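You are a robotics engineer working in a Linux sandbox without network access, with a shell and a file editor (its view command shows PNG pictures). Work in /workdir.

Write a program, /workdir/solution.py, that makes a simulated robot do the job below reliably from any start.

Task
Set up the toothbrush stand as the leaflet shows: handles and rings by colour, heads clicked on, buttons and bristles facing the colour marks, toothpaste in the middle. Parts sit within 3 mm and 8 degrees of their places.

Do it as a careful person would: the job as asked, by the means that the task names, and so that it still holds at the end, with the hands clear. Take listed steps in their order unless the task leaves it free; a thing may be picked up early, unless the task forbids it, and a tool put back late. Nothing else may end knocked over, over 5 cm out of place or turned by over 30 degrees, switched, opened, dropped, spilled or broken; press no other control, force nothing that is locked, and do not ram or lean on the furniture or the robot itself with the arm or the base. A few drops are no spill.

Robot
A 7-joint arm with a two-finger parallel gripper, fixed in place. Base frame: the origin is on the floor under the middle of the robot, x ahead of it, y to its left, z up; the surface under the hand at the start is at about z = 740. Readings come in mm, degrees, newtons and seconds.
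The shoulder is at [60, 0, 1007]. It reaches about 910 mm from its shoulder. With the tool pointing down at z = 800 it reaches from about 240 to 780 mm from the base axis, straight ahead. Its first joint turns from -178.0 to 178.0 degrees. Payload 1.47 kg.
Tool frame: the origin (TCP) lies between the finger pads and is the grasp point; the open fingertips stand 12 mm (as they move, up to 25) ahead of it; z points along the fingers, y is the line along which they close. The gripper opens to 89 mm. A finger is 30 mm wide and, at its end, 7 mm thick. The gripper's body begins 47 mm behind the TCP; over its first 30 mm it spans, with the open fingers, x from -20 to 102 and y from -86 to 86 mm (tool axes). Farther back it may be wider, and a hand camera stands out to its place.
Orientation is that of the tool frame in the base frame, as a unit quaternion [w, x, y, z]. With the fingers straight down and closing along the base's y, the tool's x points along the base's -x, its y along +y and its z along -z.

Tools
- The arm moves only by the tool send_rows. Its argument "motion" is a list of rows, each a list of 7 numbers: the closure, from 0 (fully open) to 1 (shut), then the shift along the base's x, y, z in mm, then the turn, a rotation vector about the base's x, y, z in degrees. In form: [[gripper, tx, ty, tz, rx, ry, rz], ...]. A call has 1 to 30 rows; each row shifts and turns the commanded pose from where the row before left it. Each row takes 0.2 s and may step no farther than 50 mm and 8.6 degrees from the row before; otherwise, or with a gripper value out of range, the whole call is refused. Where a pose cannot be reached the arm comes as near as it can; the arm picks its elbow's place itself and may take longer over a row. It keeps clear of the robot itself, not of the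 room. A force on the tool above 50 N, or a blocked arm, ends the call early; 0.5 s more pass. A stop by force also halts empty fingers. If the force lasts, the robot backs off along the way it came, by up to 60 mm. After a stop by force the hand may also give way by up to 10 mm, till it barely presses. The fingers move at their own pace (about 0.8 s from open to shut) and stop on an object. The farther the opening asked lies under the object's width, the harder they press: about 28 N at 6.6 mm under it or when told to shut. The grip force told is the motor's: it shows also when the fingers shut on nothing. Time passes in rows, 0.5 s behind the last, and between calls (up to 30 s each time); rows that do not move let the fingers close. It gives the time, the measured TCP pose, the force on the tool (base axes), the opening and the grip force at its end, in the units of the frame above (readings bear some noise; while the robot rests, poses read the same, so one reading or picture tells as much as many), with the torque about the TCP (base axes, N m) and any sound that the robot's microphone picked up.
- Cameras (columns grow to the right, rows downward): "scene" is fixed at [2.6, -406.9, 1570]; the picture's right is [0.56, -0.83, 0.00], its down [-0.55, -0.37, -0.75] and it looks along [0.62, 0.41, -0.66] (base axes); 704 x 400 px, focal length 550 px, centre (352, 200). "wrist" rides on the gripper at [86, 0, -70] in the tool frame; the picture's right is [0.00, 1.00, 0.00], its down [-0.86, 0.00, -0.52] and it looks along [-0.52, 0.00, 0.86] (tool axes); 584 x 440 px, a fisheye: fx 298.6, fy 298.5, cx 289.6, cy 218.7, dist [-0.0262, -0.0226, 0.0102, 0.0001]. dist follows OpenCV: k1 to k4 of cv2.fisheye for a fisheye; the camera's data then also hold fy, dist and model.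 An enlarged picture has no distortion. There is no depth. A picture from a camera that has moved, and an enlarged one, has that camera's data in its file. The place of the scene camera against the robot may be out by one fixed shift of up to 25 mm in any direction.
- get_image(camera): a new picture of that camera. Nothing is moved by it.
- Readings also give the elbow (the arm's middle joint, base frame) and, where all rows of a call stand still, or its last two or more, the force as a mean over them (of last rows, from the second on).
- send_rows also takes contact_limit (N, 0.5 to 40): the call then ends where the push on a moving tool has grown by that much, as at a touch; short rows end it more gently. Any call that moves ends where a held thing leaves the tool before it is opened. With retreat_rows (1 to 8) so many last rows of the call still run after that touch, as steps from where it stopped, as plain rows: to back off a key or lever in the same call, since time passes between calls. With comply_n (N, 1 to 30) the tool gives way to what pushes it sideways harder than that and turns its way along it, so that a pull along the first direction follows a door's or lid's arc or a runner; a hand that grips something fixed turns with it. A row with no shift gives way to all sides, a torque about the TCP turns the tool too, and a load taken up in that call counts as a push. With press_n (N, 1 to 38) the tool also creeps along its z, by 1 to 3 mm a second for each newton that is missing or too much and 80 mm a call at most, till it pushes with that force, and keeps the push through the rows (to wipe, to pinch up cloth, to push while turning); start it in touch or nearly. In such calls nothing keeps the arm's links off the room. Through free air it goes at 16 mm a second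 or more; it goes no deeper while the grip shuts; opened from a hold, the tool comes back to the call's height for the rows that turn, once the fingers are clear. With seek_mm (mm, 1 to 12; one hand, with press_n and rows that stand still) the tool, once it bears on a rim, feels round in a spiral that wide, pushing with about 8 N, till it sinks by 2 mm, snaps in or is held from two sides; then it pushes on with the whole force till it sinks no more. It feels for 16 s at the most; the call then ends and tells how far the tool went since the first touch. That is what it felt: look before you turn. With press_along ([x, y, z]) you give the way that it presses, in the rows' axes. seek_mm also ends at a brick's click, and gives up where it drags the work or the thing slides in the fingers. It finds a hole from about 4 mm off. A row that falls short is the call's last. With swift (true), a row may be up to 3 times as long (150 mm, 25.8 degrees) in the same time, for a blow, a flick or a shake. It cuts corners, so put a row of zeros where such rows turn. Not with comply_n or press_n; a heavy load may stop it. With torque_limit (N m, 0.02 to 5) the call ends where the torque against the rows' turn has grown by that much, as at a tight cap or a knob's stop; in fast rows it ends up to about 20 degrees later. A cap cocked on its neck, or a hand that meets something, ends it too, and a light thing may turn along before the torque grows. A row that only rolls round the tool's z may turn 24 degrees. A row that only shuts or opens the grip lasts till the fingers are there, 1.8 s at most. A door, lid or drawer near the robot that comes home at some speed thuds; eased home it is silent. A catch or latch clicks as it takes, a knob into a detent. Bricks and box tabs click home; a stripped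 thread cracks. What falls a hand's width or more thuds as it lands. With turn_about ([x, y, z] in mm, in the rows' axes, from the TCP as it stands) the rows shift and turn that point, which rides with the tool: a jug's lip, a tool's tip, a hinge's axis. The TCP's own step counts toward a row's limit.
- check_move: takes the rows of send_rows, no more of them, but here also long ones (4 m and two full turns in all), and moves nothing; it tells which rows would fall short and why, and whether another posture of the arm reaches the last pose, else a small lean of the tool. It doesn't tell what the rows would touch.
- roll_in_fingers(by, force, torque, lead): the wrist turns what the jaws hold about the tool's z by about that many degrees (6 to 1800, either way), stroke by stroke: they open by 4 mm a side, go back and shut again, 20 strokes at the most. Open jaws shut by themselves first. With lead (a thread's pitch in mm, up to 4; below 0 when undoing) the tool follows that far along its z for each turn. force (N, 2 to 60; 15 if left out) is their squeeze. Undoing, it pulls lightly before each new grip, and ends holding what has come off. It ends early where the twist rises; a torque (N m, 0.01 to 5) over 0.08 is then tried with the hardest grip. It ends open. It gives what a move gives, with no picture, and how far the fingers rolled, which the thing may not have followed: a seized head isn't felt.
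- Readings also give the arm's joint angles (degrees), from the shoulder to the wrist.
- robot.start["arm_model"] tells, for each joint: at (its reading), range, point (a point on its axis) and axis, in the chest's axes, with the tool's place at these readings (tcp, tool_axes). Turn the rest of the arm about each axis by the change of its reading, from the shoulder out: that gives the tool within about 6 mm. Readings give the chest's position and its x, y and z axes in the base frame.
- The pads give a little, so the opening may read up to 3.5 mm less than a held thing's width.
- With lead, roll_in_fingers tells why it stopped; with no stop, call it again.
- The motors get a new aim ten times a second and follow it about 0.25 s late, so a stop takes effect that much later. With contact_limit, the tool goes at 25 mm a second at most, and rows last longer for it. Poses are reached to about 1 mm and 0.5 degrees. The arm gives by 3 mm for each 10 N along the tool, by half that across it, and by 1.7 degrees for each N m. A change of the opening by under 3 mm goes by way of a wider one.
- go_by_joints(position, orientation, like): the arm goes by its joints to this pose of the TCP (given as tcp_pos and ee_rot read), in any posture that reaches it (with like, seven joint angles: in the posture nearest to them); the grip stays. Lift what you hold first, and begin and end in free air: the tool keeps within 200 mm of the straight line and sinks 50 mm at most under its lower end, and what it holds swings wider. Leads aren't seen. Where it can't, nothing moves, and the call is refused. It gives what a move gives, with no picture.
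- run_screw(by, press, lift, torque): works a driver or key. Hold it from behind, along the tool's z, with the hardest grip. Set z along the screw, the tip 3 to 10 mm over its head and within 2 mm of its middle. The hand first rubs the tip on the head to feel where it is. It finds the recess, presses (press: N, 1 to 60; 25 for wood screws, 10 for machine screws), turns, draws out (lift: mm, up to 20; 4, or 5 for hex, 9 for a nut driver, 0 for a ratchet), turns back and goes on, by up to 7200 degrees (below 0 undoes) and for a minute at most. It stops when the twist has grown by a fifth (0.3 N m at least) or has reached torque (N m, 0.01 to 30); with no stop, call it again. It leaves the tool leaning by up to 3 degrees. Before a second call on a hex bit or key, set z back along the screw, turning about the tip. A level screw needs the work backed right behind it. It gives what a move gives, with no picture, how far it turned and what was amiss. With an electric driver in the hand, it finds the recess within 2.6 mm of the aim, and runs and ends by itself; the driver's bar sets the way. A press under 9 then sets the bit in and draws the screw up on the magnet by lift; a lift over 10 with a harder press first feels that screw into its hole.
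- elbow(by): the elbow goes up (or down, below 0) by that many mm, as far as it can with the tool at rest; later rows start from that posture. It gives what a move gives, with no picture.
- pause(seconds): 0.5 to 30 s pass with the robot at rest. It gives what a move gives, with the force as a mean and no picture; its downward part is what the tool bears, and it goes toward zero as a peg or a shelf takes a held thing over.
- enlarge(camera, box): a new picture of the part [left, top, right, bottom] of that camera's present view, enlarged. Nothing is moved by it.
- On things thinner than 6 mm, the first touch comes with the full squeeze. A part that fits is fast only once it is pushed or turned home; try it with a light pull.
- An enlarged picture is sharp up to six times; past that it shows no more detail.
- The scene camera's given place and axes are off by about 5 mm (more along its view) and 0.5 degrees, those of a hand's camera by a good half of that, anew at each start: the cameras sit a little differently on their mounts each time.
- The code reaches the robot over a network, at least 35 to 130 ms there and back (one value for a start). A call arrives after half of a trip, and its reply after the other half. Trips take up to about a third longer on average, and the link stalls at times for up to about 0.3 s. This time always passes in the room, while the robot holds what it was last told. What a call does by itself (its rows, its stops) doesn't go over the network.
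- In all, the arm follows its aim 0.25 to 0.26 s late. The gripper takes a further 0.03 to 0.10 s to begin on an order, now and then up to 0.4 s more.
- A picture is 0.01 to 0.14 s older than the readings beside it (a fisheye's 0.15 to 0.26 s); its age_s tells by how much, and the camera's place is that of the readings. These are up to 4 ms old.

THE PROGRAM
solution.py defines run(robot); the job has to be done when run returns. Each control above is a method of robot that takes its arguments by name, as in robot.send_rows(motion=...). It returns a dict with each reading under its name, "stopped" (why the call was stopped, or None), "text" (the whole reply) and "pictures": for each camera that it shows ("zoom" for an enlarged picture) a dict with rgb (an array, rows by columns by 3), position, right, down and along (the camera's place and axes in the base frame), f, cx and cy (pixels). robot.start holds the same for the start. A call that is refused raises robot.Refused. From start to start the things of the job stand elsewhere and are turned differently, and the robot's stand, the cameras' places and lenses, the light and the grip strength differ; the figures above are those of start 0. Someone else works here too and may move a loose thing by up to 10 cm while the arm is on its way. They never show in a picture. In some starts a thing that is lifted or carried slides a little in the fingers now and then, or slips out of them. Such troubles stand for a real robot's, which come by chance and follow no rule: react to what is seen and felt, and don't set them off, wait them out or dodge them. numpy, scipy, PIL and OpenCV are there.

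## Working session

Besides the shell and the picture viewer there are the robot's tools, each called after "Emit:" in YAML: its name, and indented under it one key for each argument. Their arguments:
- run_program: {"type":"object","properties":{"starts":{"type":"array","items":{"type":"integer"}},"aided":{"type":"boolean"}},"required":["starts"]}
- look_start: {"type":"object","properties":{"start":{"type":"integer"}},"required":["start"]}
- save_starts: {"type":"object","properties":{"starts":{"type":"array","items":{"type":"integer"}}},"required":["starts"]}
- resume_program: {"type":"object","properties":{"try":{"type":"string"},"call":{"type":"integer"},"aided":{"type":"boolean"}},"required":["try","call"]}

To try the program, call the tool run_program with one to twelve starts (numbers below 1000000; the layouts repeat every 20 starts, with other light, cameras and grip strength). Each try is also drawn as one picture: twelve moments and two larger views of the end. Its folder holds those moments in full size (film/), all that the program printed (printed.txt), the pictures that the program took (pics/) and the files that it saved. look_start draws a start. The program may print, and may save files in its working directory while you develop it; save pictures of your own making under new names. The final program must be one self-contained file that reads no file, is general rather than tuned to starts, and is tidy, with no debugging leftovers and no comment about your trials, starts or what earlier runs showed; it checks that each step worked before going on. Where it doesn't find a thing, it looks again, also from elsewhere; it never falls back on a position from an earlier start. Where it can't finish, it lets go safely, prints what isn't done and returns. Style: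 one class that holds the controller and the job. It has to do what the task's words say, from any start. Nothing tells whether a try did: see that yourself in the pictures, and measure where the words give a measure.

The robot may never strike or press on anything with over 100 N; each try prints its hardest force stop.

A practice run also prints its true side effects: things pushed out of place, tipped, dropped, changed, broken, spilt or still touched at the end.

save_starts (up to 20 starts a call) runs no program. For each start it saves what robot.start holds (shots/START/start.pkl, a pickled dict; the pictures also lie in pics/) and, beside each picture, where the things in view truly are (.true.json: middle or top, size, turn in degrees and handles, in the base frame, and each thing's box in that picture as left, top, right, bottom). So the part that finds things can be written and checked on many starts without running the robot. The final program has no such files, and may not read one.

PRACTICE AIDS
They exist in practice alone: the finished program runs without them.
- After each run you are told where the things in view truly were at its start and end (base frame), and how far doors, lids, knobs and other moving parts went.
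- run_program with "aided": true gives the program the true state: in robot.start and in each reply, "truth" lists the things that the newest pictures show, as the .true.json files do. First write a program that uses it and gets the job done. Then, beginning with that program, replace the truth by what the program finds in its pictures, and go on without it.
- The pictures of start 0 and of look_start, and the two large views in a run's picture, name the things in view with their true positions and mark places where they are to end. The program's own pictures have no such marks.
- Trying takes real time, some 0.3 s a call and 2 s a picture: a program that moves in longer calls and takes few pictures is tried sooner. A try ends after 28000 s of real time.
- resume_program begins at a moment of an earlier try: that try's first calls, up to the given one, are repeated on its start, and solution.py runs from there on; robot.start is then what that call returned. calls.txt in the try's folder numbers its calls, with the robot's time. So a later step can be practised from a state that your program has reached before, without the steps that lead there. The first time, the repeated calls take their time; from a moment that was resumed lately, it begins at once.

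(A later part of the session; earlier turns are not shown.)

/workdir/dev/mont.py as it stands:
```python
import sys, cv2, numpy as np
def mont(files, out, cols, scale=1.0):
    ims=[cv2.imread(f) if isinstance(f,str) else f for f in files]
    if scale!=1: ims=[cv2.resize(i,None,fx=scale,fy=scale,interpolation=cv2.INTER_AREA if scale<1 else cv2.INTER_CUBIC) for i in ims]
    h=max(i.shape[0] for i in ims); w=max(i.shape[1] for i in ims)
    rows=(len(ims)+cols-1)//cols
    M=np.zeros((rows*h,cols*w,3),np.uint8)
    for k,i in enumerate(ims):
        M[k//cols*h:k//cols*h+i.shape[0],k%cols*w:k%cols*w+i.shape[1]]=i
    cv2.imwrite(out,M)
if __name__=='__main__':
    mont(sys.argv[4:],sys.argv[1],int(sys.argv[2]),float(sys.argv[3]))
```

View /workdir/view/a.png

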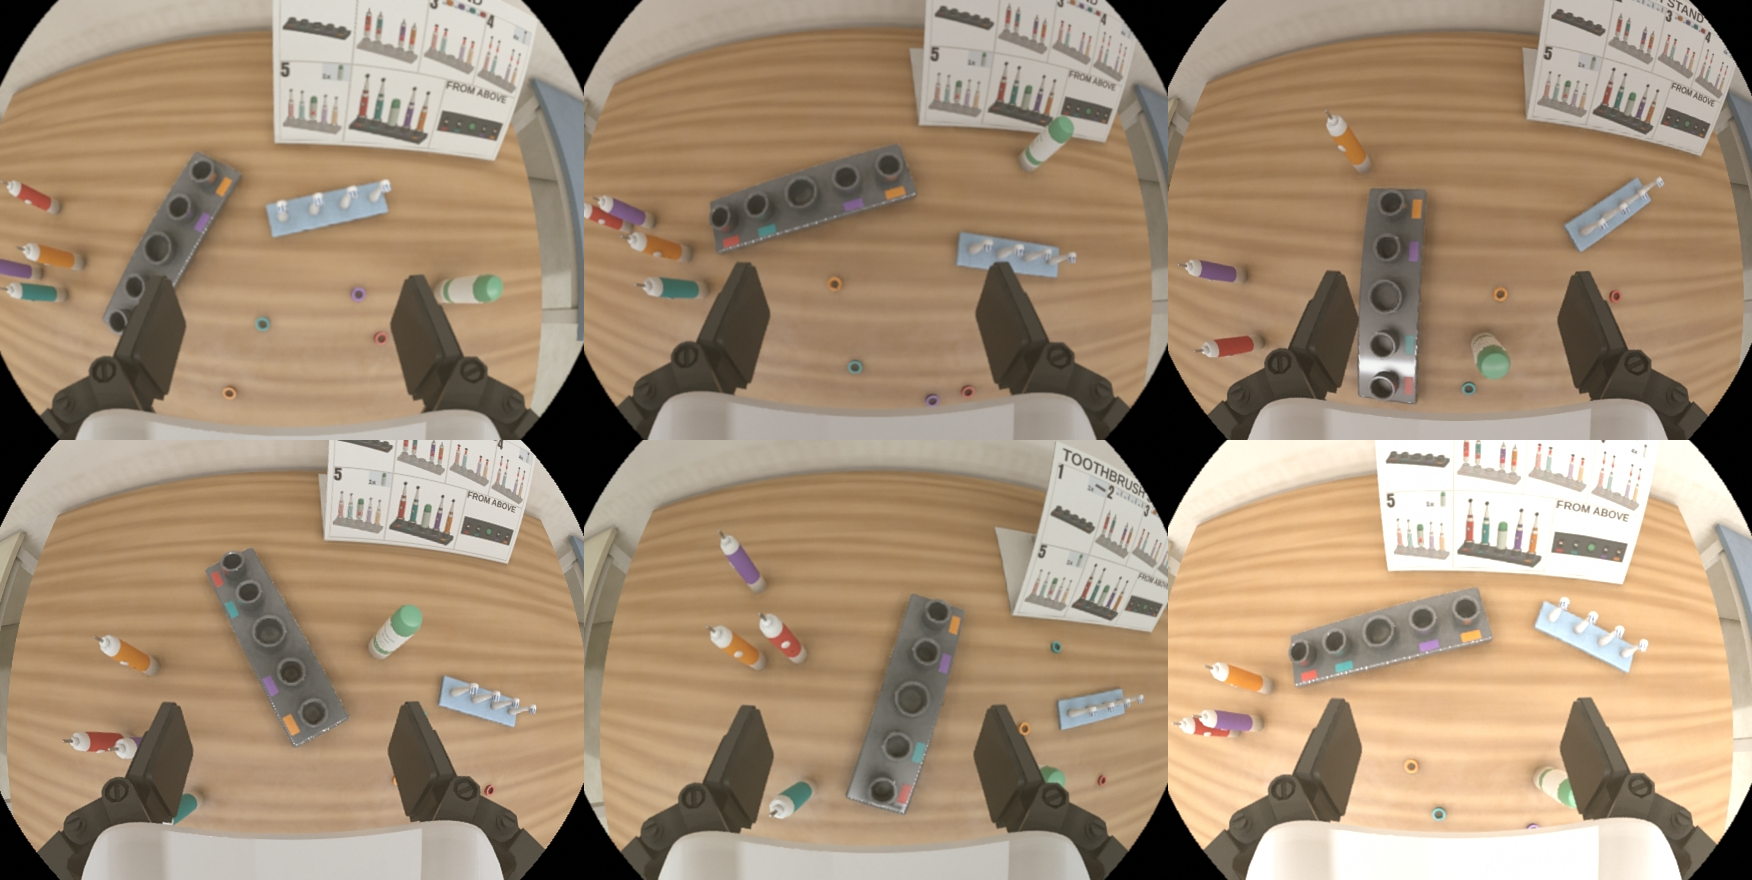

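```bash
cd /workdir; ls; wc -l src/* dev/*; cat src/a_shapes.py
```

```text
dev
pics
runs
shots
solution.py
src
start0
view
  350 src/a_shapes.py
  302 src/b_vision.py
   43 dev/ba0.py
   21 dev/col.py
   18 dev/common.py
    2 dev/e0.npy
   10 dev/h.py
   91 dev/lib0.py
   12 dev/mont.py
   31 dev/rect.py
   21 dev/t1.py
  901 total
"""Sets up the toothbrush stand: handles, rings, heads, then the toothpaste.

Every thing is a known shape whose pose is found with the wrist camera: first by
a search over colours, then by fitting its outline to enlarged pictures. Grasps
and paths are chosen with a model of the arm and the hand. Lengths are in mm,
angles in degrees, and poses are 4 x 4 matrices in the base frame.
"""
from functools import lru_cache
from types import SimpleNamespace

import cv2
import numpy as np
from scipy.optimize import linear_sum_assignment
from scipy.spatial import ConvexHull
from scipy.spatial.transform import Rotation

# --------------------------------------------------------------------------- poses

UP = np.array([0.0, 0.0, 1.0])


def pose(position=(0, 0, 0), rotation=np.eye(3)):
    """One pose, or a stack of them."""
    position, rotation = np.asarray(position, float), np.asarray(rotation, float)
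    result = np.zeros(np.broadcast_shapes(position.shape[:-1], rotation.shape[:-2]) + (4, 4))
    result[..., :3, :3], result[..., :3, 3], result[..., 3, 3] = rotation, position, 1
    return result


def turn(vector):
    """The rotation matrix of a rotation vector, or of each in a list."""
    return Rotation.from_rotvec(np.asarray(vector, float), degrees=True).as_matrix()


def spin(angle):
    return turn(np.multiply.outer(angle, UP))


def turn_between(first, second):
    """The rotation vector that takes the first pose's axes to the second's."""
    change = second[..., :3, :3] @ np.swapaxes(first[..., :3, :3], -1, -2)
    return Rotation.from_matrix(change).as_rotvec(degrees=True)


def shifted(start, by):
    return pose(start[..., :3, 3] + by, start[..., :3, :3])


def between(first, second, fractions):
    """Poses on the straight line from the first to the second."""
    fractions = np.asarray(fractions, float)[:, None]
    return pose(first[:3, 3] + fractions * (second[:3, 3] - first[:3, 3]),
                turn(fractions * turn_between(first, second)) @ first[:3, :3])


def carried(frame, points):
    """Points given in a frame, or in each of a stack of frames, in base coordinates."""
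    return points @ np.swapaxes(frame[..., :3, :3], -1, -2) + frame[..., None, :3, 3]


def length(vectors):
    return np.sqrt(np.sum(np.square(vectors), axis=-1))


def unit(vectors):
    return vectors / (length(vectors)[..., None] + 1e-12)


def bearing(vectors):
    return np.degrees(np.arctan2(vectors[..., 1], vectors[..., 0]))


def wrapped(angle):
    return (angle + 180) % 360 - 180


def tilt_of(frame):
    return np.degrees(np.arccos(np.clip(frame[..., 2, 2], -1, 1)))


def leaning(azimuth, lean):
    """Tool axes with the fingers leaning from straight down toward an azimuth, camera on top."""
    return spin(azimuth) @ turn(np.multiply.outer(lean, [0, -1, 0])) @ np.diag([1.0, -1.0, -1.0])


# --------------------------------------------------------------------------- the kit
# A thing's origin is the middle of its foot, z is up, and its front (marks, button,
# bristles) is toward -y. It is drawn from convex pieces, and kept clear of as solids.

COLOURS = ("red", "teal", "purple", "orange")
SOCKETS = (-127.5, -65.5, 65.5, 127.5)
PEGS = (-69.0, -23.0, 23.0, 69.0)
STAND_TOP, SOCKET_FLOOR, SOCKET_RIM, RACK_TOP = 18.0, 22.0, 52.0, 10.0
SHOULDER, NECK_TOP, SHAFT_TOP = 140.0, 149.4, 167.4
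MARK_Y, BUTTON_Z, BRUSH_Z = -32.5, 90.0, 64.7
LEAFLET_LEAN = 26.8


def circle(radius, z, corners=32, angles=None):
    angles = np.radians(np.arange(corners) * 360 / corners if angles is None else angles)
    return np.c_[radius * np.cos(angles), radius * np.sin(angles), np.full(len(angles), z)]


def turned(*profile, corners=32):
    """The corners of a turned piece, from (z, radius) pairs."""
    return np.concatenate([circle(radius, z, corners) for z, radius in profile])


def block(xs, ys, zs):
    return np.array([(x, y, z) for x in xs for y in ys for z in zs], float)


def facing_front(points, x, z):
    """Lays a turned piece down so that it points to the front, with its axis at x and z."""
    return np.c_[points[:, 0] + x, -points[:, 2], points[:, 1] + z]


def piece(colour, corners, weight=1.0, sharp=True):
    """The weight is its say in the search; only sharp outlines are fitted."""
    return SimpleNamespace(colour=colour, corners=corners, weight=weight, sharp=sharp)


def column(colour, *profile, **options):
    return [piece(colour, turned(low, high), **options) for low, high in zip(profile, profile[1:])]


def handle_shape(colour):
    button = facing_front(turned((11.0, 6.0), (13.9, 6.0), (14.5, 5.2), corners=24), 0, 0)
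    pieces = [piece("pale", turned((0, 12), (1.5, 13.5), (35, 13.5)), 0.3, False)]
    pieces += column(colour, (35, 13.5), (50, 13.5), (65, 13.5), (80, 13.5), (100, 13.5), (125, 12.5))
    pieces += [piece("white", button * [1, 1, 1.5] + [0, 0, BUTTON_Z], 2),
               piece("white", turned((125, 12.45), (139, 10.8), (SHOULDER, 9.8))),
               piece("white", turned((SHOULDER, 5.5), (148.4, 5.5), (NECK_TOP, 4.5))),
               piece("steel", turned((NECK_TOP, 2), (166, 2), (SHAFT_TOP, 1.1)), 0, False)]
    return pieces, [(0, 0, 13.5, 0, 125), (0, 0, 12, 125, SHOULDER), (0, 0, 5.5, SHOULDER, NECK_TOP),
                    (0, 0, 2.5, NECK_TOP, SHAFT_TOP)], []


def ring_shape(colour):
    section = ((0, 7.2), (0, 9.4), (0.6, 10), (8.4, 10), (9, 9.4), (9, 7.2), (8.3, 6.5), (0.7, 6.5))
    pieces = [piece(colour, np.concatenate([circle(r, z, angles=start + np.array([0, 7.5, 15]))
                                            for z, r in section]))
              for start in range(0, 360, 15)]
    return pieces, [(0, 0, 10, 0, 9)], []


def head_shape(_):
    pieces = [piece("white", turned((0, 6.7), (0.5, 7.2), (10, 7.2)))]
    pieces += column("white", (10, 7.2), (25, 5.4), (40, 3.6), (58, 3.15))
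    pieces += [piece("white", facing_front(turned((-3.5, 5.9), (-2.4, 7.0), (3.4, 7.0)), 0, BRUSH_Z)),
               piece("tufts", facing_front(turned((3.4, 4.4), (10.8, 4.4)), 0, BRUSH_Z), 0, False)]
    tuft = turned((3.4, 1.1), (10.8, 1.1), corners=6)
    for number, (x, z, _) in enumerate(circle(5.3, 0, 12)):
        colour, weight = ("bristle", 3) if number % 2 else ("tufts", 0)
        pieces.append(piece(colour, facing_front(tuft, x, BRUSH_Z + z), weight, weight > 0))
    return pieces, [(0, 0, 7.2, 0, 22), (0, 0, 5.5, 22, 40), (0, 0, 3.6, 40, 58), (0, -3.5, 9, 57.5, 72)], []


def paste_shape(_):
    pieces = [piece("pale", turned((0, 16.5), (1.5, 18), (31, 18)), 0.3, False)]
    pieces += column("green", (31, 18.05), (46, 18.05), weight=2)
    pieces += column("white", (46, 18), (68, 18), (90, 18), (112, 18))
    pieces += [piece("green", turned((112, 17.5), (128, 17.5), (138, 14.6), (140, 13), (142, 6)), 2)]
    return pieces, [(0, 0, 18, 0, 142)], []


def stand_shape(mark_colours):
    base = ((-160, 160), (-45, 45), (0, STAND_TOP))
    sockets = [(x, 0, 18.5, STAND_TOP, SOCKET_RIM) for x in SOCKETS] + [(0, 0, 23, STAND_TOP, 44)]
    pieces = [piece("dark", block((x, x + 40), *base[1:]), 1, False) for x in range(-160, 160, 40)]
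    pieces += [piece("dark", turned((low, r), (high, r)) + [x, y, 0], 0.3, False) for x, y, r, low, high in sockets]
    pieces += [piece(colour, block((x - 14, x + 14), (MARK_Y - 6.5, MARK_Y + 6.5), (STAND_TOP, STAND_TOP + 0.2)), 12)
               for x, colour in zip(SOCKETS, mark_colours)]
    return pieces, sockets, [(np.eye(3), base)]


def rack_shape(_):
    base = ((-90, 90), (-25, 25), (0, RACK_TOP))
    pieces = [piece("blue", block((x, x + 30), *base[1:])) for x in range(-90, 90, 30)]
    return pieces, [(x, 0, 2, RACK_TOP, 22) for x in PEGS], [(np.eye(3), base)]


def leaflet_shape(_):
    lean = turn([-LEAFLET_LEAN, 0, 0])
    pieces = [piece("paper", block((x, x + 70), (0, 3), (z, z + 59.4)) @ lean.T, 1, False)
              for x in range(-210, 210, 70) for z in np.arange(5) * 59.4]
    return pieces, [], [(lean, ((-210, 210), (0, 60), (0, 297))), (np.eye(3), ((-210, 210), (0, 193), (0, 5)))]


SHAPES = dict(handle=handle_shape, ring=ring_shape, head=head_shape, paste=paste_shape,
              stand=stand_shape, rack=rack_shape, leaflet=leaflet_shape)
# The diameter where a part is gripped and on which it lies, and its height.
WIDTH = dict(handle=27.0, ring=20.0, head=14.4, paste=36.0)
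HEIGHT = dict(handle=SHAFT_TOP, ring=9.0, head=72.0, paste=142.0)


def surface_probes(pieces, count=260):
    """Points spread over the outside of the pieces, with their normals and colours."""
    random = np.random.default_rng(0)
    hulls = [ConvexHull(part.corners) for part in pieces]
    total = sum(hull.area * part.weight for part, hull in zip(pieces, hulls))
    points, normals, colours = [], [], []
    for part, hull in zip(pieces, hulls):
        faces = part.corners[hull.simplices]
        areas = length(np.cross(faces[:, 1] - faces[:, 0], faces[:, 2] - faces[:, 0]))
        draws = int(8 * count * hull.area * part.weight / total)
        chosen = random.choice(len(faces), draws, p=areas / areas.sum())
        spots = np.einsum("nk,nkd->nd", random.dirichlet(np.ones(3), draws), faces[chosen])
        outward = hull.equations[chosen, :3]
        bare = np.ones(draws, bool)
        for other in hulls:
            bare &= ((spots + 0.1 * outward) @ other.equations[:, :3].T + other.equations[:, 3]).max(axis=1) > 0
        points += list(spots[bare])
        normals += list(outward[bare])
        colours += [part.colour] * int(bare.sum())
    kept = random.permutation(len(points))[:count]
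    return np.array(points)[kept], np.array(normals)[kept], np.array(colours)[kept]


@lru_cache(maxsize=None)
def shape_of(kind, colour=None):
    """Cylinders are (x, y, radius, low, high); boxes are (axes, ranges along them)."""
    pieces, cylinders, boxes = SHAPES[kind](colour)
    points, normals, colours = surface_probes(pieces)
    corners = np.concatenate([part.corners for part in pieces])
    return SimpleNamespace(pieces=pieces, cylinders=cylinders, boxes=boxes, corners=corners,
                           middle=(corners.min(axis=0) + corners.max(axis=0)) / 2,
                           points=points, normals=normals, colours=colours)


def new_thing(kind, colour=None):
    name = f"{colour} {kind}" if colour in COLOURS else kind
    return SimpleNamespace(kind=kind, colour=colour, name=name, shape=shape_of(kind, colour), pose=None)


def middle_of(thing):
    return carried(thing.pose, thing.shape.middle[None])[0]


def distance_to(thing, points):
    """Distances from points to a thing's cylinders, and to its boxes."""
    local = (points - thing.pose[:3, 3]) @ thing.pose[:3, :3]
    round_parts, flat_parts = np.full((2,) + points.shape[:-1], np.inf)
    for x, y, radius, low, high in thing.shape.cylinders:
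        across = np.hypot(local[..., 0] - x, local[..., 1] - y) - radius
        along = np.maximum(low - local[..., 2], local[..., 2] - high)
        gap = np.hypot(np.maximum(across, 0), np.maximum(along, 0)) + np.minimum(np.maximum(across, along), 0)
        round_parts = np.minimum(round_parts, gap)
    for axes, ranges in thing.shape.boxes:
        low, high = np.transpose(ranges)
        outside = np.maximum(low - local @ axes, local @ axes - high)
        flat_parts = np.minimum(flat_parts, length(np.maximum(outside, 0)) + np.minimum(outside.max(axis=-1), 0))
    return round_parts, flat_parts


# --------------------------------------------------------------------------- the hand and the arm

FULL_OPENING = 89.0
FINGER_HALF_WIDTH = 15.0
CAMERA_PLACE = np.array([86.0, 0.0, -70.0])
CAMERA_AXES = np.array([[0, 1, 0], [-0.856, 0, -0.517], [-0.517, 0, 0.856]])


def finger_joints(opening):
    """The linkage of one finger as (y, z) in the tool frame: tip, inner joint, outer joint, knuckle."""
    swing = np.arcsin((opening / 2 - 9) / 55)
    outer = np.array([opening / 2 + 26, 55 * np.cos(swing) - 91])
    knuckle = np.array([35 + 51 * np.sin(swing + 0.43), 51 * np.cos(swing + 0.43) - 91])
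    return outer + [-26, 61], outer + [-15, 15], outer, knuckle


def hand_pieces(opening):
    """The hand as the wrist camera sees it."""
    tip, inner, outer, knuckle = finger_joints(opening)
    finger = [block((-16, 16), tip[0] + np.array([0.5, 7.5]), tip[1] + np.array([-40, 0])),
              block((-9, 9), tip[0] + np.array([7.5, 14.5]), tip[1] + np.array([-45, -8]))]
    for first, second, half_width in ((inner, outer, 9), (outer, knuckle, 7), (inner, (20, -76), 14)):
        finger.append(np.concatenate([circle(7.5, x, 8)[:, [2, 0, 1]] + [0, *joint]
                                      for x in (-half_width, half_width) for joint in (first, second)]))
    body = [block((-21, 25), (y, y + 26), (-60, -46)) for y in range(-52, 52, 26)]
    return [corners * [1, side, 1] for corners in finger for side in (1, -1)] + body


def hand_balls(opening):
    """The hand as rows of (x, y, z, radius), and how many of them, at the front, are finger plates."""
    tip, inner, outer, knuckle = finger_joints(opening)
    plate = [(x, tip[0] + y, tip[1] - z, 0) for x in (-15, -5, 5, 15) for y in (0, 7.5) for z in (0, 13, 26, 40)]
    links = [(x, tip[0] + 10.5, tip[1] - z, 4) for x in (-5, 5) for z in (12, 22, 32, 42)]
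    for first, second, xs in ((inner, outer, (-2, 2)), (outer, knuckle, (0,)), (knuckle, (35, -91), (0,)),
                              (inner, (20, -76), (-7, 7))):
        links += [(x, y, z, 7.5) for x in xs for y, z in np.linspace(first, second, 5)]
    fingers = [(x, side * y, z, r) for x, y, z, r in plate + links for side in (1, -1)]
    body = [(x, y, -57, 10) for x in (-14, 0, 14) for y in np.linspace(-41, 41, 7)]
    body += [(0, y * (51 - r), z, r) for z, r in ((-73, 28), (-90, 31), (-110, 34), (-135, 38)) for y in (-1, 0, 1)]
    body += [(0, 0, -165, 42), (0, -45, -166, 14), (0, 45, -166, 14)]
    body += [(-46, y, z, 13) for y in (-8, 8) for z in (-90, -101, -112)]
    body += [(91, 0, -83, 22)] + [(x, 0, z, 9) for x, z in np.linspace((42, -118), (74, -97), 4)]
    return np.array(fingers + body, float), 2 * len(plate)


def arm_chain(start):
    model, chest = start["arm_model"], pose(start["chest position"], np.transpose(start["chest axes"]))
    return SimpleNamespace(at=np.array(model["at"]), limits=np.array(model["range"]),
                           points=carried(chest, np.array(model["point"])),
                           axes=unit(np.array(model["axis"]) @ chest[:3, :3].T),
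                           tool=chest @ pose(model["tcp"], np.transpose(model["tool_axes"])))


def forward(chain, joints):
    """For a stack of postures: the tool's poses, and a point on and the direction of each joint's axis."""
    moved, points, axes = np.broadcast_to(np.eye(4), (len(joints), 4, 4)), [], []
    for point, axis, angle in zip(chain.points, chain.axes, (joints - chain.at).T):
        points.append(moved[:, :3, :3] @ point + moved[:, :3, 3])
        axes.append(moved[:, :3, :3] @ axis)
        rotation = turn(np.outer(angle, axis))
        moved = moved @ pose(point - rotation @ point, rotation)
    return moved @ chain.tool, np.stack(points, axis=1), np.stack(axes, axis=1)


def inverse(chain, targets):
    """Elbow-up postures for a stack of tool poses, and whether each is reached with room to spare."""
    heading = bearing(targets[:, :3, 3] - 247 * targets[:, :3, 2] - chain.points[0])
    joints = np.tile([0.0, 20, 0, 100, 0, 50, 0], (len(targets), 1))
    joints[:, 0] = heading
    joints[:, 6] = wrapped(heading - bearing(-targets[:, :3, 1]) + 90)
    low, high = chain.limits.T + [[8], [-8]]
    low[3] = 38
    for step in range(36):
        tools, points, axes = forward(chain, joints)
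        error = np.c_[targets[:, :3, 3] - tools[:, :3, 3], 300 * np.radians(turn_between(tools, targets))]
        jacobian = np.concatenate([np.cross(axes, tools[:, None, :3, 3] - points), 300 * axes], axis=2)
        pull = np.zeros_like(joints)
        pull[:, 2] = -0.5 * np.radians(joints[:, 2]) * (step < 26)
        rest = error - np.einsum("njk,nj->nk", jacobian, pull)
        gram = np.swapaxes(jacobian, 1, 2) @ jacobian + 100 * np.eye(6)
        change = np.degrees(pull + (jacobian @ np.linalg.solve(gram, rest[..., None]))[..., 0])
        joints = np.clip(joints + change / np.maximum(1, np.abs(change).max(axis=1, keepdims=True) / 20), low, high)
    return joints, length(error) < 1


def arm_balls(chain, joints):
    """The wrist and the forearm as balls: their middles for each posture, and their radii."""
    tools, points, axes = forward(chain, joints)
    wrist, elbow = points[:, 5], points[:, 3]
    middles = [tools[:, :3, 3] - back * tools[:, :3, 2] for back in (195, 235, 260)]
    middles += [wrist + side * axes[:, 5] for side in (-35, 35)]
    middles += [wrist - back * axes[:, 4] for back in (50, 110, 170, 230, 290)] + [elbow]
    return np.stack(middles, axis=1), np.array([46, 48, 48, 50, 50, 66, 60, 56, 56, 60, 85.0])
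```

```bash
cd /workdir; cat src/b_vision.py; cat dev/common.py; cat dev/t1.py
```

```text
# --------------------------------------------------------------------------- pictures

# Hue, half the hue's range, least and most saturation, least and most brightness. Hue and
# saturation are of log colour ratios about white; brightness is the log of that over the wood's.
TONES = dict(red=(-10, 27, 0.3, 9, -9, 9), orange=(-64, 26, 0.56, 9, -0.6, 9), wood=(-60, 32, 0.21, 0.6, -9, 9),
             green=(-133, 32, 0.15, 9, -9, 9), teal=(-177, 29, 0.17, 9, -9, 9), blue=(135, 35, 0.06, 0.3, -0.5, 9),
             bristle=(130, 35, 0.28, 9, -9, 9), purple=(55, 42, 0.16, 9, -9, 9), white=(0, 999, -9, 0.19, -0.35, 9),
             paper=(0, 999, -9, 0.17, -9, 9), pale=(0, 999, -9, 0.3, -0.6, 9), dark=(0, 999, -9, 0.2, -9, -0.15))
WHITE_FROM_WOOD = np.array([-0.19, 0.25])


def log_colour(rgb):
    logs = np.log(np.asarray(rgb, np.float32) + 4)
    return np.stack([logs[..., 0] - logs[..., 1], logs[..., 2] - logs[..., 1], logs.max(axis=-1)], axis=-1)


def neutral_of(rgb):
    """White's colour ratios and the wood's brightness, from a picture that mostly shows the table."""
    height, width = rgb.shape[:2]
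    pixels = rgb[height // 5:height * 3 // 5, width // 4:width * 3 // 4].reshape(-1, 3)
    logs = log_colour(pixels)
    warmth = logs[:, 0] - logs[:, 1]
    wood = np.abs(warmth - np.percentile(warmth, 70)) < 0.12
    unclipped = wood & (pixels[:, 0] <= max(250, np.percentile(pixels[wood, 0], 10)))
    return np.r_[np.median(logs[unclipped, :2], axis=0) + WHITE_FROM_WOOD, np.median(logs[wood, 2])]


def likeness(colour, tones):
    """From 0 to 1, how much each of the tones (log colours less the neutral) looks like a colour."""
    if colour == "mark":
        return np.max([likeness(each, tones) for each in COLOURS], axis=0)
    hue, spread, least, most, darkest, brightest = TONES[colour]
    saturation = np.hypot(tones[..., 0], tones[..., 1])
    margins = ((spread - np.abs(wrapped(bearing(tones) - hue))) / 14,
               (saturation - least) / (0.03 + 0.2 * max(least, 0)), (most - saturation) / 0.07,
               (tones[..., 2] - darkest) / 0.25, (brightest - tones[..., 2]) / 0.25)
    return np.clip(0.5 + np.min(margins, axis=0), 0, 1)


def new_view(picture, neutral, tool, opening):
    return SimpleNamespace(picture=picture, tool=tool, opening=opening, maps={},
                           tones=(log_colour(picture["rgb"]) - neutral).astype(np.float32),
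                           origin=None, axes=None)


def aim_view(view, mount):
    """Places a view's camera, given the error of its mount (a shift and a turn in its own axes)."""
    picture = view.picture
    axes = Rotation.from_matrix([picture["right"], picture["down"], picture["along"]]).as_matrix()
    view.origin, view.axes = picture["position"] + mount[:3] @ axes, turn(mount[3:]) @ axes


def colour_map(view, colour):
    if colour not in view.maps:
        view.maps[colour] = likeness(colour, view.tones)
    return view.maps[colour]


def bent(angle, dist):
    square = angle * angle
    return angle * (1 + square * (dist[0] + square * (dist[1] + square * (dist[2] + square * dist[3]))))


def project(view, points):
    """The pixels (column, row) at which points appear."""
    picture, local = view.picture, (points - view.origin) @ view.axes.T
    if "dist" in picture:
        off_axis = np.hypot(local[..., 0], local[..., 1]) + 1e-9
        scale = bent(np.minimum(np.arctan2(off_axis, local[..., 2]), 1.5), picture["dist"]) / off_axis
    else:
        scale = 1 / np.maximum(local[..., 2], 1)
    focal = [picture["f"], picture.get("fy", picture["f"])]
    return local[..., :2] * scale[..., None] * focal + [picture["cx"] - 0.5, picture["cy"] - 0.5]


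def rays(view, pixels):
    picture = view.picture
    flat = (pixels - [picture["cx"] - 0.5, picture["cy"] - 0.5]) / picture["f"]
    if "dist" in picture:
        angles = np.linspace(0, 1.4, 200)
        flat = unit(flat) * np.tan(np.interp(length(flat), bent(angles, picture["dist"]), angles))[:, None]
    return unit(np.c_[flat, np.ones(len(flat))] @ view.axes)


def draw(view, things):
    """Paints the hand and the things, far to near.

    Returns a picture of piece numbers (-1 where there is none) and, for each number,
    the thing (None for the hand), its piece, and the outline as pixels and as points.
    """
    height, width = view.tones.shape[:2]
    items = [(None, piece("hand", corners), view.tool) for corners in hand_pieces(view.opening)]
    items += [(thing, part, thing.pose) for thing in things for part in thing.shape.pieces]
    drawn = []
    for thing, part, frame in items:
        points = carried(frame, part.corners)
        if ((points - view.origin) @ view.axes[2]).min() < 8:
            continue
        pixels = project(view, points)
        if (pixels.max(axis=0) < 0).any() or (pixels.min(axis=0) > (width, height)).any():
            continue
        hull = cv2.convexHull(pixels.astype(np.float32), returnPoints=False)[:, 0]
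        underlay = thing is not None and thing.shape.boxes and part.corners[:, 2].max() <= STAND_TOP + 1
        depth = 1e5 - part.corners[:, 2].max() if underlay else length(points.mean(axis=0) - view.origin)
        drawn.append((depth, thing, part, pixels[hull], points[hull]))
    drawn = [entry[1:] for entry in sorted(drawn, key=lambda entry: -entry[0])]
    numbers = np.full((height, width), -1, np.int16)
    for number, (_, _, pixels, _) in enumerate(drawn):
        cv2.fillConvexPoly(numbers, np.round(pixels * 16).astype(np.int32), number, shift=4)
    return numbers, drawn


def open_ground(view, thing, others):
    """Where in a view a thing could show: not behind the hand, nor on what other things account for."""
    numbers, drawn = draw(view, others)
    hides = [owner is None or thing.pose is None or not owner.shape.boxes or owner.kind == "leaflet"
             for owner, *_ in drawn]
    if thing.pose is not None:
        reach = length(middle_of(thing) - view.origin)
        hides = [hidden and length(points.mean(axis=0) - view.origin) < reach + 10
                 for hidden, (_, _, _, points) in zip(hides, drawn)]
    covered = np.array(hides + [False])[numbers] | (view.picture["rgb"].max(axis=-1) < 12)
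    ground = cv2.dilate(covered.astype(np.uint8), np.ones((3, 3))) == 0
    ground[[0, -1]], ground[:, [0, -1]] = False, False
    return ground


def agreement(shape, poses, views, grounds):
    """For each pose: how well the views' colours agree with the shape (-1 to 1), and in how many views' worth."""
    points = carried(poses, shape.points)
    normals = shape.normals @ np.swapaxes(poses[:, :3, :3], 1, 2)
    names, which = np.unique(shape.colours, return_inverse=True)
    total, seen = np.zeros((2, len(poses)))
    for view, ground in zip(views, grounds):
        maps = np.stack([colour_map(view, name) for name in names])
        sight = view.origin - points
        distance = length(sight)
        facing = np.sum(normals * sight, axis=-1) / distance
        inside = np.where(facing > 0.2, facing, 0)
        beside = 0.5 * (np.abs(facing) < 0.3)
        rim = beside > 0
        inside[rim] = 0
        gap = 1.5 + 2 * distance / view.picture["f"]
        pixels = np.round(project(view, points + normals * (rim * gap)[..., None])).astype(int)
        columns = np.clip(pixels[..., 0], 0, ground.shape[1] - 1)
        rows = np.clip(pixels[..., 1], 0, ground.shape[0] - 1)
        like, wood = maps[which, rows, columns], colour_map(view, "wood")[rows, columns]
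        votes = inside * (like - (1 - like) * (0.4 + 0.6 * wood)) + beside * (0.5 + 0.5 * wood - 1.5 * like)
        whole = (inside + beside).sum(axis=1) + 1e-6
        total += (votes * ground[rows, columns]).sum(axis=1) / whole
        seen += ((inside + beside) * ground[rows, columns]).sum(axis=1) / whole
    return total / (seen + 0.25), seen


def climb(shape, poses, views, grounds, jitter, random, rounds=9):
    """Improves candidate poses by ever smaller random changes; returns the best and its agreement."""
    for step in range(rounds + 1):
        scores, seen = agreement(shape, poses, views, grounds)
        order = np.argsort(-scores * np.sqrt(seen + 0.1))
        if step == rounds:
            return poses[order[0]], scores[order[0]]
        best = poses[order[:max(4, 40 >> step)]]
        parents = best[np.arange(240) % len(best)]
        noise = random.normal(size=(240, 7)) * jitter * 0.75 ** step * random.uniform(0.2, 1.2, (240, 1))
        rotations = turn(noise[:, 3:6]) @ parents[:, :3, :3] @ spin(noise[:, 6])
        middles = carried(parents, shape.middle[None])[:, 0] + noise[:, :3]
        poses = np.concatenate([best, pose(middles - rotations @ shape.middle, rotations)])


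def seed_poses(shape, colour, attitudes, views, grounds, random):
    """Turns each attitude at random, and slides it till one of its points of a colour meets a pixel of it."""
    origins, directions = [], []
    for view, ground in zip(views, grounds):
        mask = ((colour_map(view, colour) > 0.6) & ground).astype(np.uint8)
        _, blobs, stats, _ = cv2.connectedComponentsWithStats(mask)
        area = stats[blobs[rows, columns], cv2.CC_STAT_AREA]
        kept = (area >= 5) & (random.random(len(area)) < 30 / area ** 0.7)
        directions.append(rays(view, np.c_[columns, rows][kept]))
        origins.append(np.tile(view.origin, (kept.sum(), 1)))
    origins, directions = np.concatenate(origins), np.concatenate(directions)
    downward = np.flatnonzero(directions[:, 2] < -0.25)
    if not len(downward):
        return attitudes[:0]
    chosen = random.choice(downward, len(attitudes))
    poses = pose(rotation=spin(random.uniform(0, 360, len(attitudes)))) @ attitudes
    sights = directions[chosen]
    own = np.flatnonzero(shape.colours == colour)[None].repeat(len(poses), axis=0)
    facing = np.einsum("npd,nd->np", shape.normals[own], np.einsum("nij,ni->nj", poses[:, :3, :3], -sights))
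    probes = own[np.arange(len(poses)), np.argmax(facing * random.random(facing.shape), axis=1)]
    spots = np.einsum("nij,nj->ni", poses[:, :3, :3], shape.points[probes]) + poses[:, :3, 3]
    hits = origins[chosen] + sights * ((spots[:, 2] - origins[chosen, 2]) / sights[:, 2])[:, None]
    return shifted(poses, hits - spots)


def outline(view, thing, others):
    """Points on the visible colour edges of a thing, their outward normals in the picture, and their colours."""
    numbers, drawn = draw(view, others + [thing])
    height, width = numbers.shape
    colours = np.array([part.colour for _, part, _, _ in drawn] + ["none"])
    own = np.array([owner is thing for owner, *_ in drawn] + [False])
    step = max(2.5, view.picture["f"] / length(middle_of(thing) - view.origin))
    found = [(np.zeros((0, 3)), np.zeros((0, 2)), colours[:0])]
    for number, (owner, part, pixels, points) in enumerate(drawn):
        if owner is not thing or not part.sharp:
            continue
        sides = np.roll(pixels, -1, axis=0) - pixels
        ends = np.cumsum(length(sides))
        along = np.arange(step / 2, ends[-1], step)
        side = np.searchsorted(ends, along)
        share = 1 - ((ends[side] - along) / length(sides)[side])[:, None]
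        spots = points[side] + share * (np.roll(points, -1, axis=0) - points)[side]
        normals = unit(sides[side]) @ [[0, -1], [1, 0]]
        near = np.round(project(view, spots)[:, None] + normals[:, None] * [[-2], [2], [3.5]]).astype(int)
        framed = ((near > 2) & (near < (width - 3, height - 3))).all(axis=(1, 2))
        shown = numbers[np.clip(near[..., 1], 0, height - 1), np.clip(near[..., 0], 0, width - 1)]
        alike = colours[shown] == part.colour
        kept = framed & own[shown[:, 0]] & alike[:, 0] & ~alike[:, 1:].any(axis=1) & (shown[:, 1] < number)
        found.append((spots[kept], normals[kept], colours[np.full(kept.sum(), number)]))
    return [np.concatenate(column_) for column_ in zip(*found)]


def edge_strengths(view, pixels, normals, colours, reach):
    """Along each normal: the offsets at which the given colour seems to end, and how clearly it does."""
    offsets = np.arange(-reach - 3, reach + 4)
    lines = pixels[:, None] + normals[:, None] * offsets[:, None]
    tones = 0
    for across in (-1, 0, 1):
        spots = (lines + across * normals[:, None, ::-1] * [1, -1]).astype(np.float32)
        tones = tones + cv2.remap(view.tones, spots, None, cv2.INTER_LINEAR, borderMode=cv2.BORDER_REPLICATE) / 3
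    like = np.zeros(tones.shape[:2])
    for colour in set(colours):
        like[colours == colour] = likeness("pale" if colour == "white" else colour, tones[colours == colour])
    rgb = np.exp(tones[..., 2:] + np.stack([tones[..., 0], 0 * like, tones[..., 1]], axis=-1)
                 - np.maximum(0, tones[..., :2].max(axis=-1, keepdims=True)))
    slope = length(rgb[:, 2:] - rgb[:, :-2])
    before, here, after = slope[:, 1:-3], slope[:, 2:-2], slope[:, 3:-1]
    change = length((tones[:, 5:-1] - tones[:, 1:-5]) * [1.5, 1.5, 1])
    ending = np.where((colours == "white")[:, None], 1, 1 - 0.9 * like[:, 6:])
    strengths = ((here > before) & (here >= after)) * np.clip(change / 0.2 - 0.25, 0, 1) * like[:, :-6] * ending
    peaks = np.clip(0.5 * (before - after) / np.minimum(before - 2 * here + after, -1e-9), -0.5, 0.5)
    return offsets[3:-3] + peaks, strengths


def edge_terms(view, thing, others, frame, pivot, search):
    """A view's edge candidates in mm, and how each edge moves with the thing's pose and the camera's mount."""
    points, normals, colours = outline(view, thing, others)
    if len(points) < 8:
        return None
    pixels = project(view, points)
    slopes = np.stack([np.sum((project(view, points + 0.01 * axis) - pixels) * normals, axis=1) / 0.01
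                       for axis in np.eye(3)], axis=1)
    scale = length(slopes)
    offsets, strengths = edge_strengths(view, pixels, normals, colours, int(np.clip(search * scale.mean(), 3, 45)))
    slopes /= scale[:, None]
    local, local_slopes = (points - view.origin) @ view.axes.T, slopes @ view.axes.T
    jacobian = np.c_[slopes @ frame, np.radians(np.cross(points - pivot, slopes)) @ frame,
                     -local_slopes, np.radians(np.cross(local, local_slopes))]
    return SimpleNamespace(offsets=offsets / scale[:, None], strengths=strengths, jacobian=jacobian,
                           noise=0.1 + 0.25 / scale.mean())


def fit(thing, views, others, freedom, frame=np.eye(3), pivot=None, search=4.0, mount=None):
    """Moves a thing till its outline lies on the edges in the views.

    The freedom tells how far it may be off along and about the frame's axes through the pivot.
    A given mount error is refined along with it. Returns the share of the outline that met an
    edge, and how uncertain the six coordinates remain.
    """
    start = thing.pose
    pivot = middle_of(thing) if pivot is None else pivot
    stiffness = 1 / np.square(np.r_[freedom, [1e-5] * 6 if mount is None else [4, 4, 4, 0.5, 0.5, 0.5]])
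    state = np.r_[np.zeros(6), np.zeros(6) if mount is None else mount]
    share, normal = 0.0, np.diag(stiffness)
    for widths in ((0.6, 0.45, 0.3, 0.2), (0.25, 0.15, 0.1, 0), (0.1, 0, 0), (0, 0)):
        terms = [edge_terms(view, thing, others, frame, pivot + frame @ state[:3], search * (0.4 + 1.5 * widths[0]))
                 for view in views]
        terms = [term for term in terms if term]
        if not terms:
            break
        change = np.zeros(12)
        for width in np.repeat(widths, 2):
            normal, pull, met = np.diag(stiffness), -stiffness * (state + change), []
            for term in terms:
                misses = term.offsets - (term.jacobian @ change)[:, None]
                weights = term.strengths * np.exp(-0.5 * (misses / max(width * search, 2 * term.noise)) ** 2)
                met.append(weights.max(axis=1))
                weights /= (weights.sum(axis=1, keepdims=True) + 0.15) * term.noise ** 2 * 6
                normal += term.jacobian.T @ (term.jacobian * weights.sum(axis=1)[:, None])
                pull += term.jacobian.T @ (weights * misses).sum(axis=1)
            change += np.linalg.solve(normal, pull)
            share = np.concatenate(met).mean()
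        state += change
        rotation = turn(frame @ state[3:6])
        thing.pose = pose(pivot + frame @ state[:3] - rotation @ pivot, rotation) @ start
        if mount is not None:
            mount[:] = state[6:]
            for view in views:
                aim_view(view, mount)
    return share, np.sqrt(np.diag(np.linalg.inv(normal)))[:6]


import pickle,glob,time,sys,os
sys.path.insert(0,'/workdir/dev')
for _f in sorted(glob.glob('/workdir/src/[a-c]_*.py')): exec(compile(open(_f).read(),_f,'exec'))
from mont import mont
np.set_printoptions(precision=2,suppress=True,linewidth=170)
def qR(q): return Rotation.from_quat([q[1],q[2],q[3],q[0]]).as_matrix()
def oldview(p,neutral,mount=np.zeros(6)):
    v=new_view(p,neutral,pose(p['tcp'],qR(p['rot'])),p['opening']); aim_view(v,mount); return v
def overlay(v,things,others=()):
    im=v.picture['rgb'][...,::-1].copy()
    for t in things:
        pts,n,c=outline(v,t,[o for o in others if o is not t])
        for u in project(v,pts): cv2.circle(im,tuple(np.round(u*16).astype(int)),14,(0,255,255) if t.kind!='stand' else (255,255,0),-1,cv2.LINE_AA,4)
    return im
def wire(v,things):
    im=v.picture['rgb'][...,::-1].copy(); num,dr=draw(v,things)
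    own=np.array([id(o)%9973+1 for o,*_ in dr]+[0])[num].astype(np.float32)
    im[cv2.morphologyEx(own,cv2.MORPH_GRADIENT,np.ones((2,2)))>0]=(0,255,255); return im
exec(open('/workdir/dev/common.py').read())
rng=np.random.default_rng(0); ims=[]
def find(th,views,known,colour,n=2500):
    g=[open_ground(v,th,known) for v in views]
    att=pose([0,0,740],np.tile(np.eye(3),(n,1,1)))
    P=seed_poses(th.shape,colour,att,views,g,rng)
    r=length(P[:,:2,3]-[60,0]); P=P[(r>250)&(r<1000)&(np.abs(P[:,1,3])<650)]
    s=length(np.ptp(th.shape.corners,axis=0)[:2])
    th.pose,sc=climb(th.shape,P,views,g,np.array([1,1,0,0,0,0,0])*(5+s/25)+[0,0,0,0,0,10 if s>100 else 40,0],rng); return sc
for d in sorted(glob.glob('runs/009_*')):
    L=pickle.load(open(d+'/log.pkl','rb'))[:3]; T={t['name']:t for p in L for t in p['truth']}
    nt=np.median([neutral_of(p['rgb']) for p in L],axis=0); V=[oldview(p,nt) for p in L]
    known=[]; out=[]; t0=time.time()
    for th,c,name in [(new_thing('leaflet'),'paper','leaflet'),(new_thing('stand',('mark',)*4),'mark','toothbrush stand')]+[(new_thing('handle',c),c,c+' toothbrush handle') for c in COLOURS]+[(new_thing('paste'),'green','toothpaste dispenser'),(new_thing('rack'),'blue','brush head rack')]+[(new_thing('ring',c),c,c+' ring') for c in COLOURS]:
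        sc=find(th,V,known,c); known.append(th)
        if name in T:
            P=th.pose[:2,3] if th.kind!='leaflet' else (th.pose@[0,96.5,0,1])[:2]
            out.append('%s %.2f/%.0f'%(th.name[:1]+th.kind[:2],sc,length(P-T[name]['centre'][:2]))+('/%.0f'%wrapped(bearing(th.pose[:3,0])-T[name]['yaw']) if th.kind in('stand','handle','leaflet') else ''))
        else: out.append('%s %.2f/?'%(th.kind[:2],sc))
    print(d[-2:],'%.0fs'%(time.time()-t0),*out); ims.append(wire(V[2],known))
mont([ims[i] for i in(1,4,5)],'view/a.png',3,1)
```

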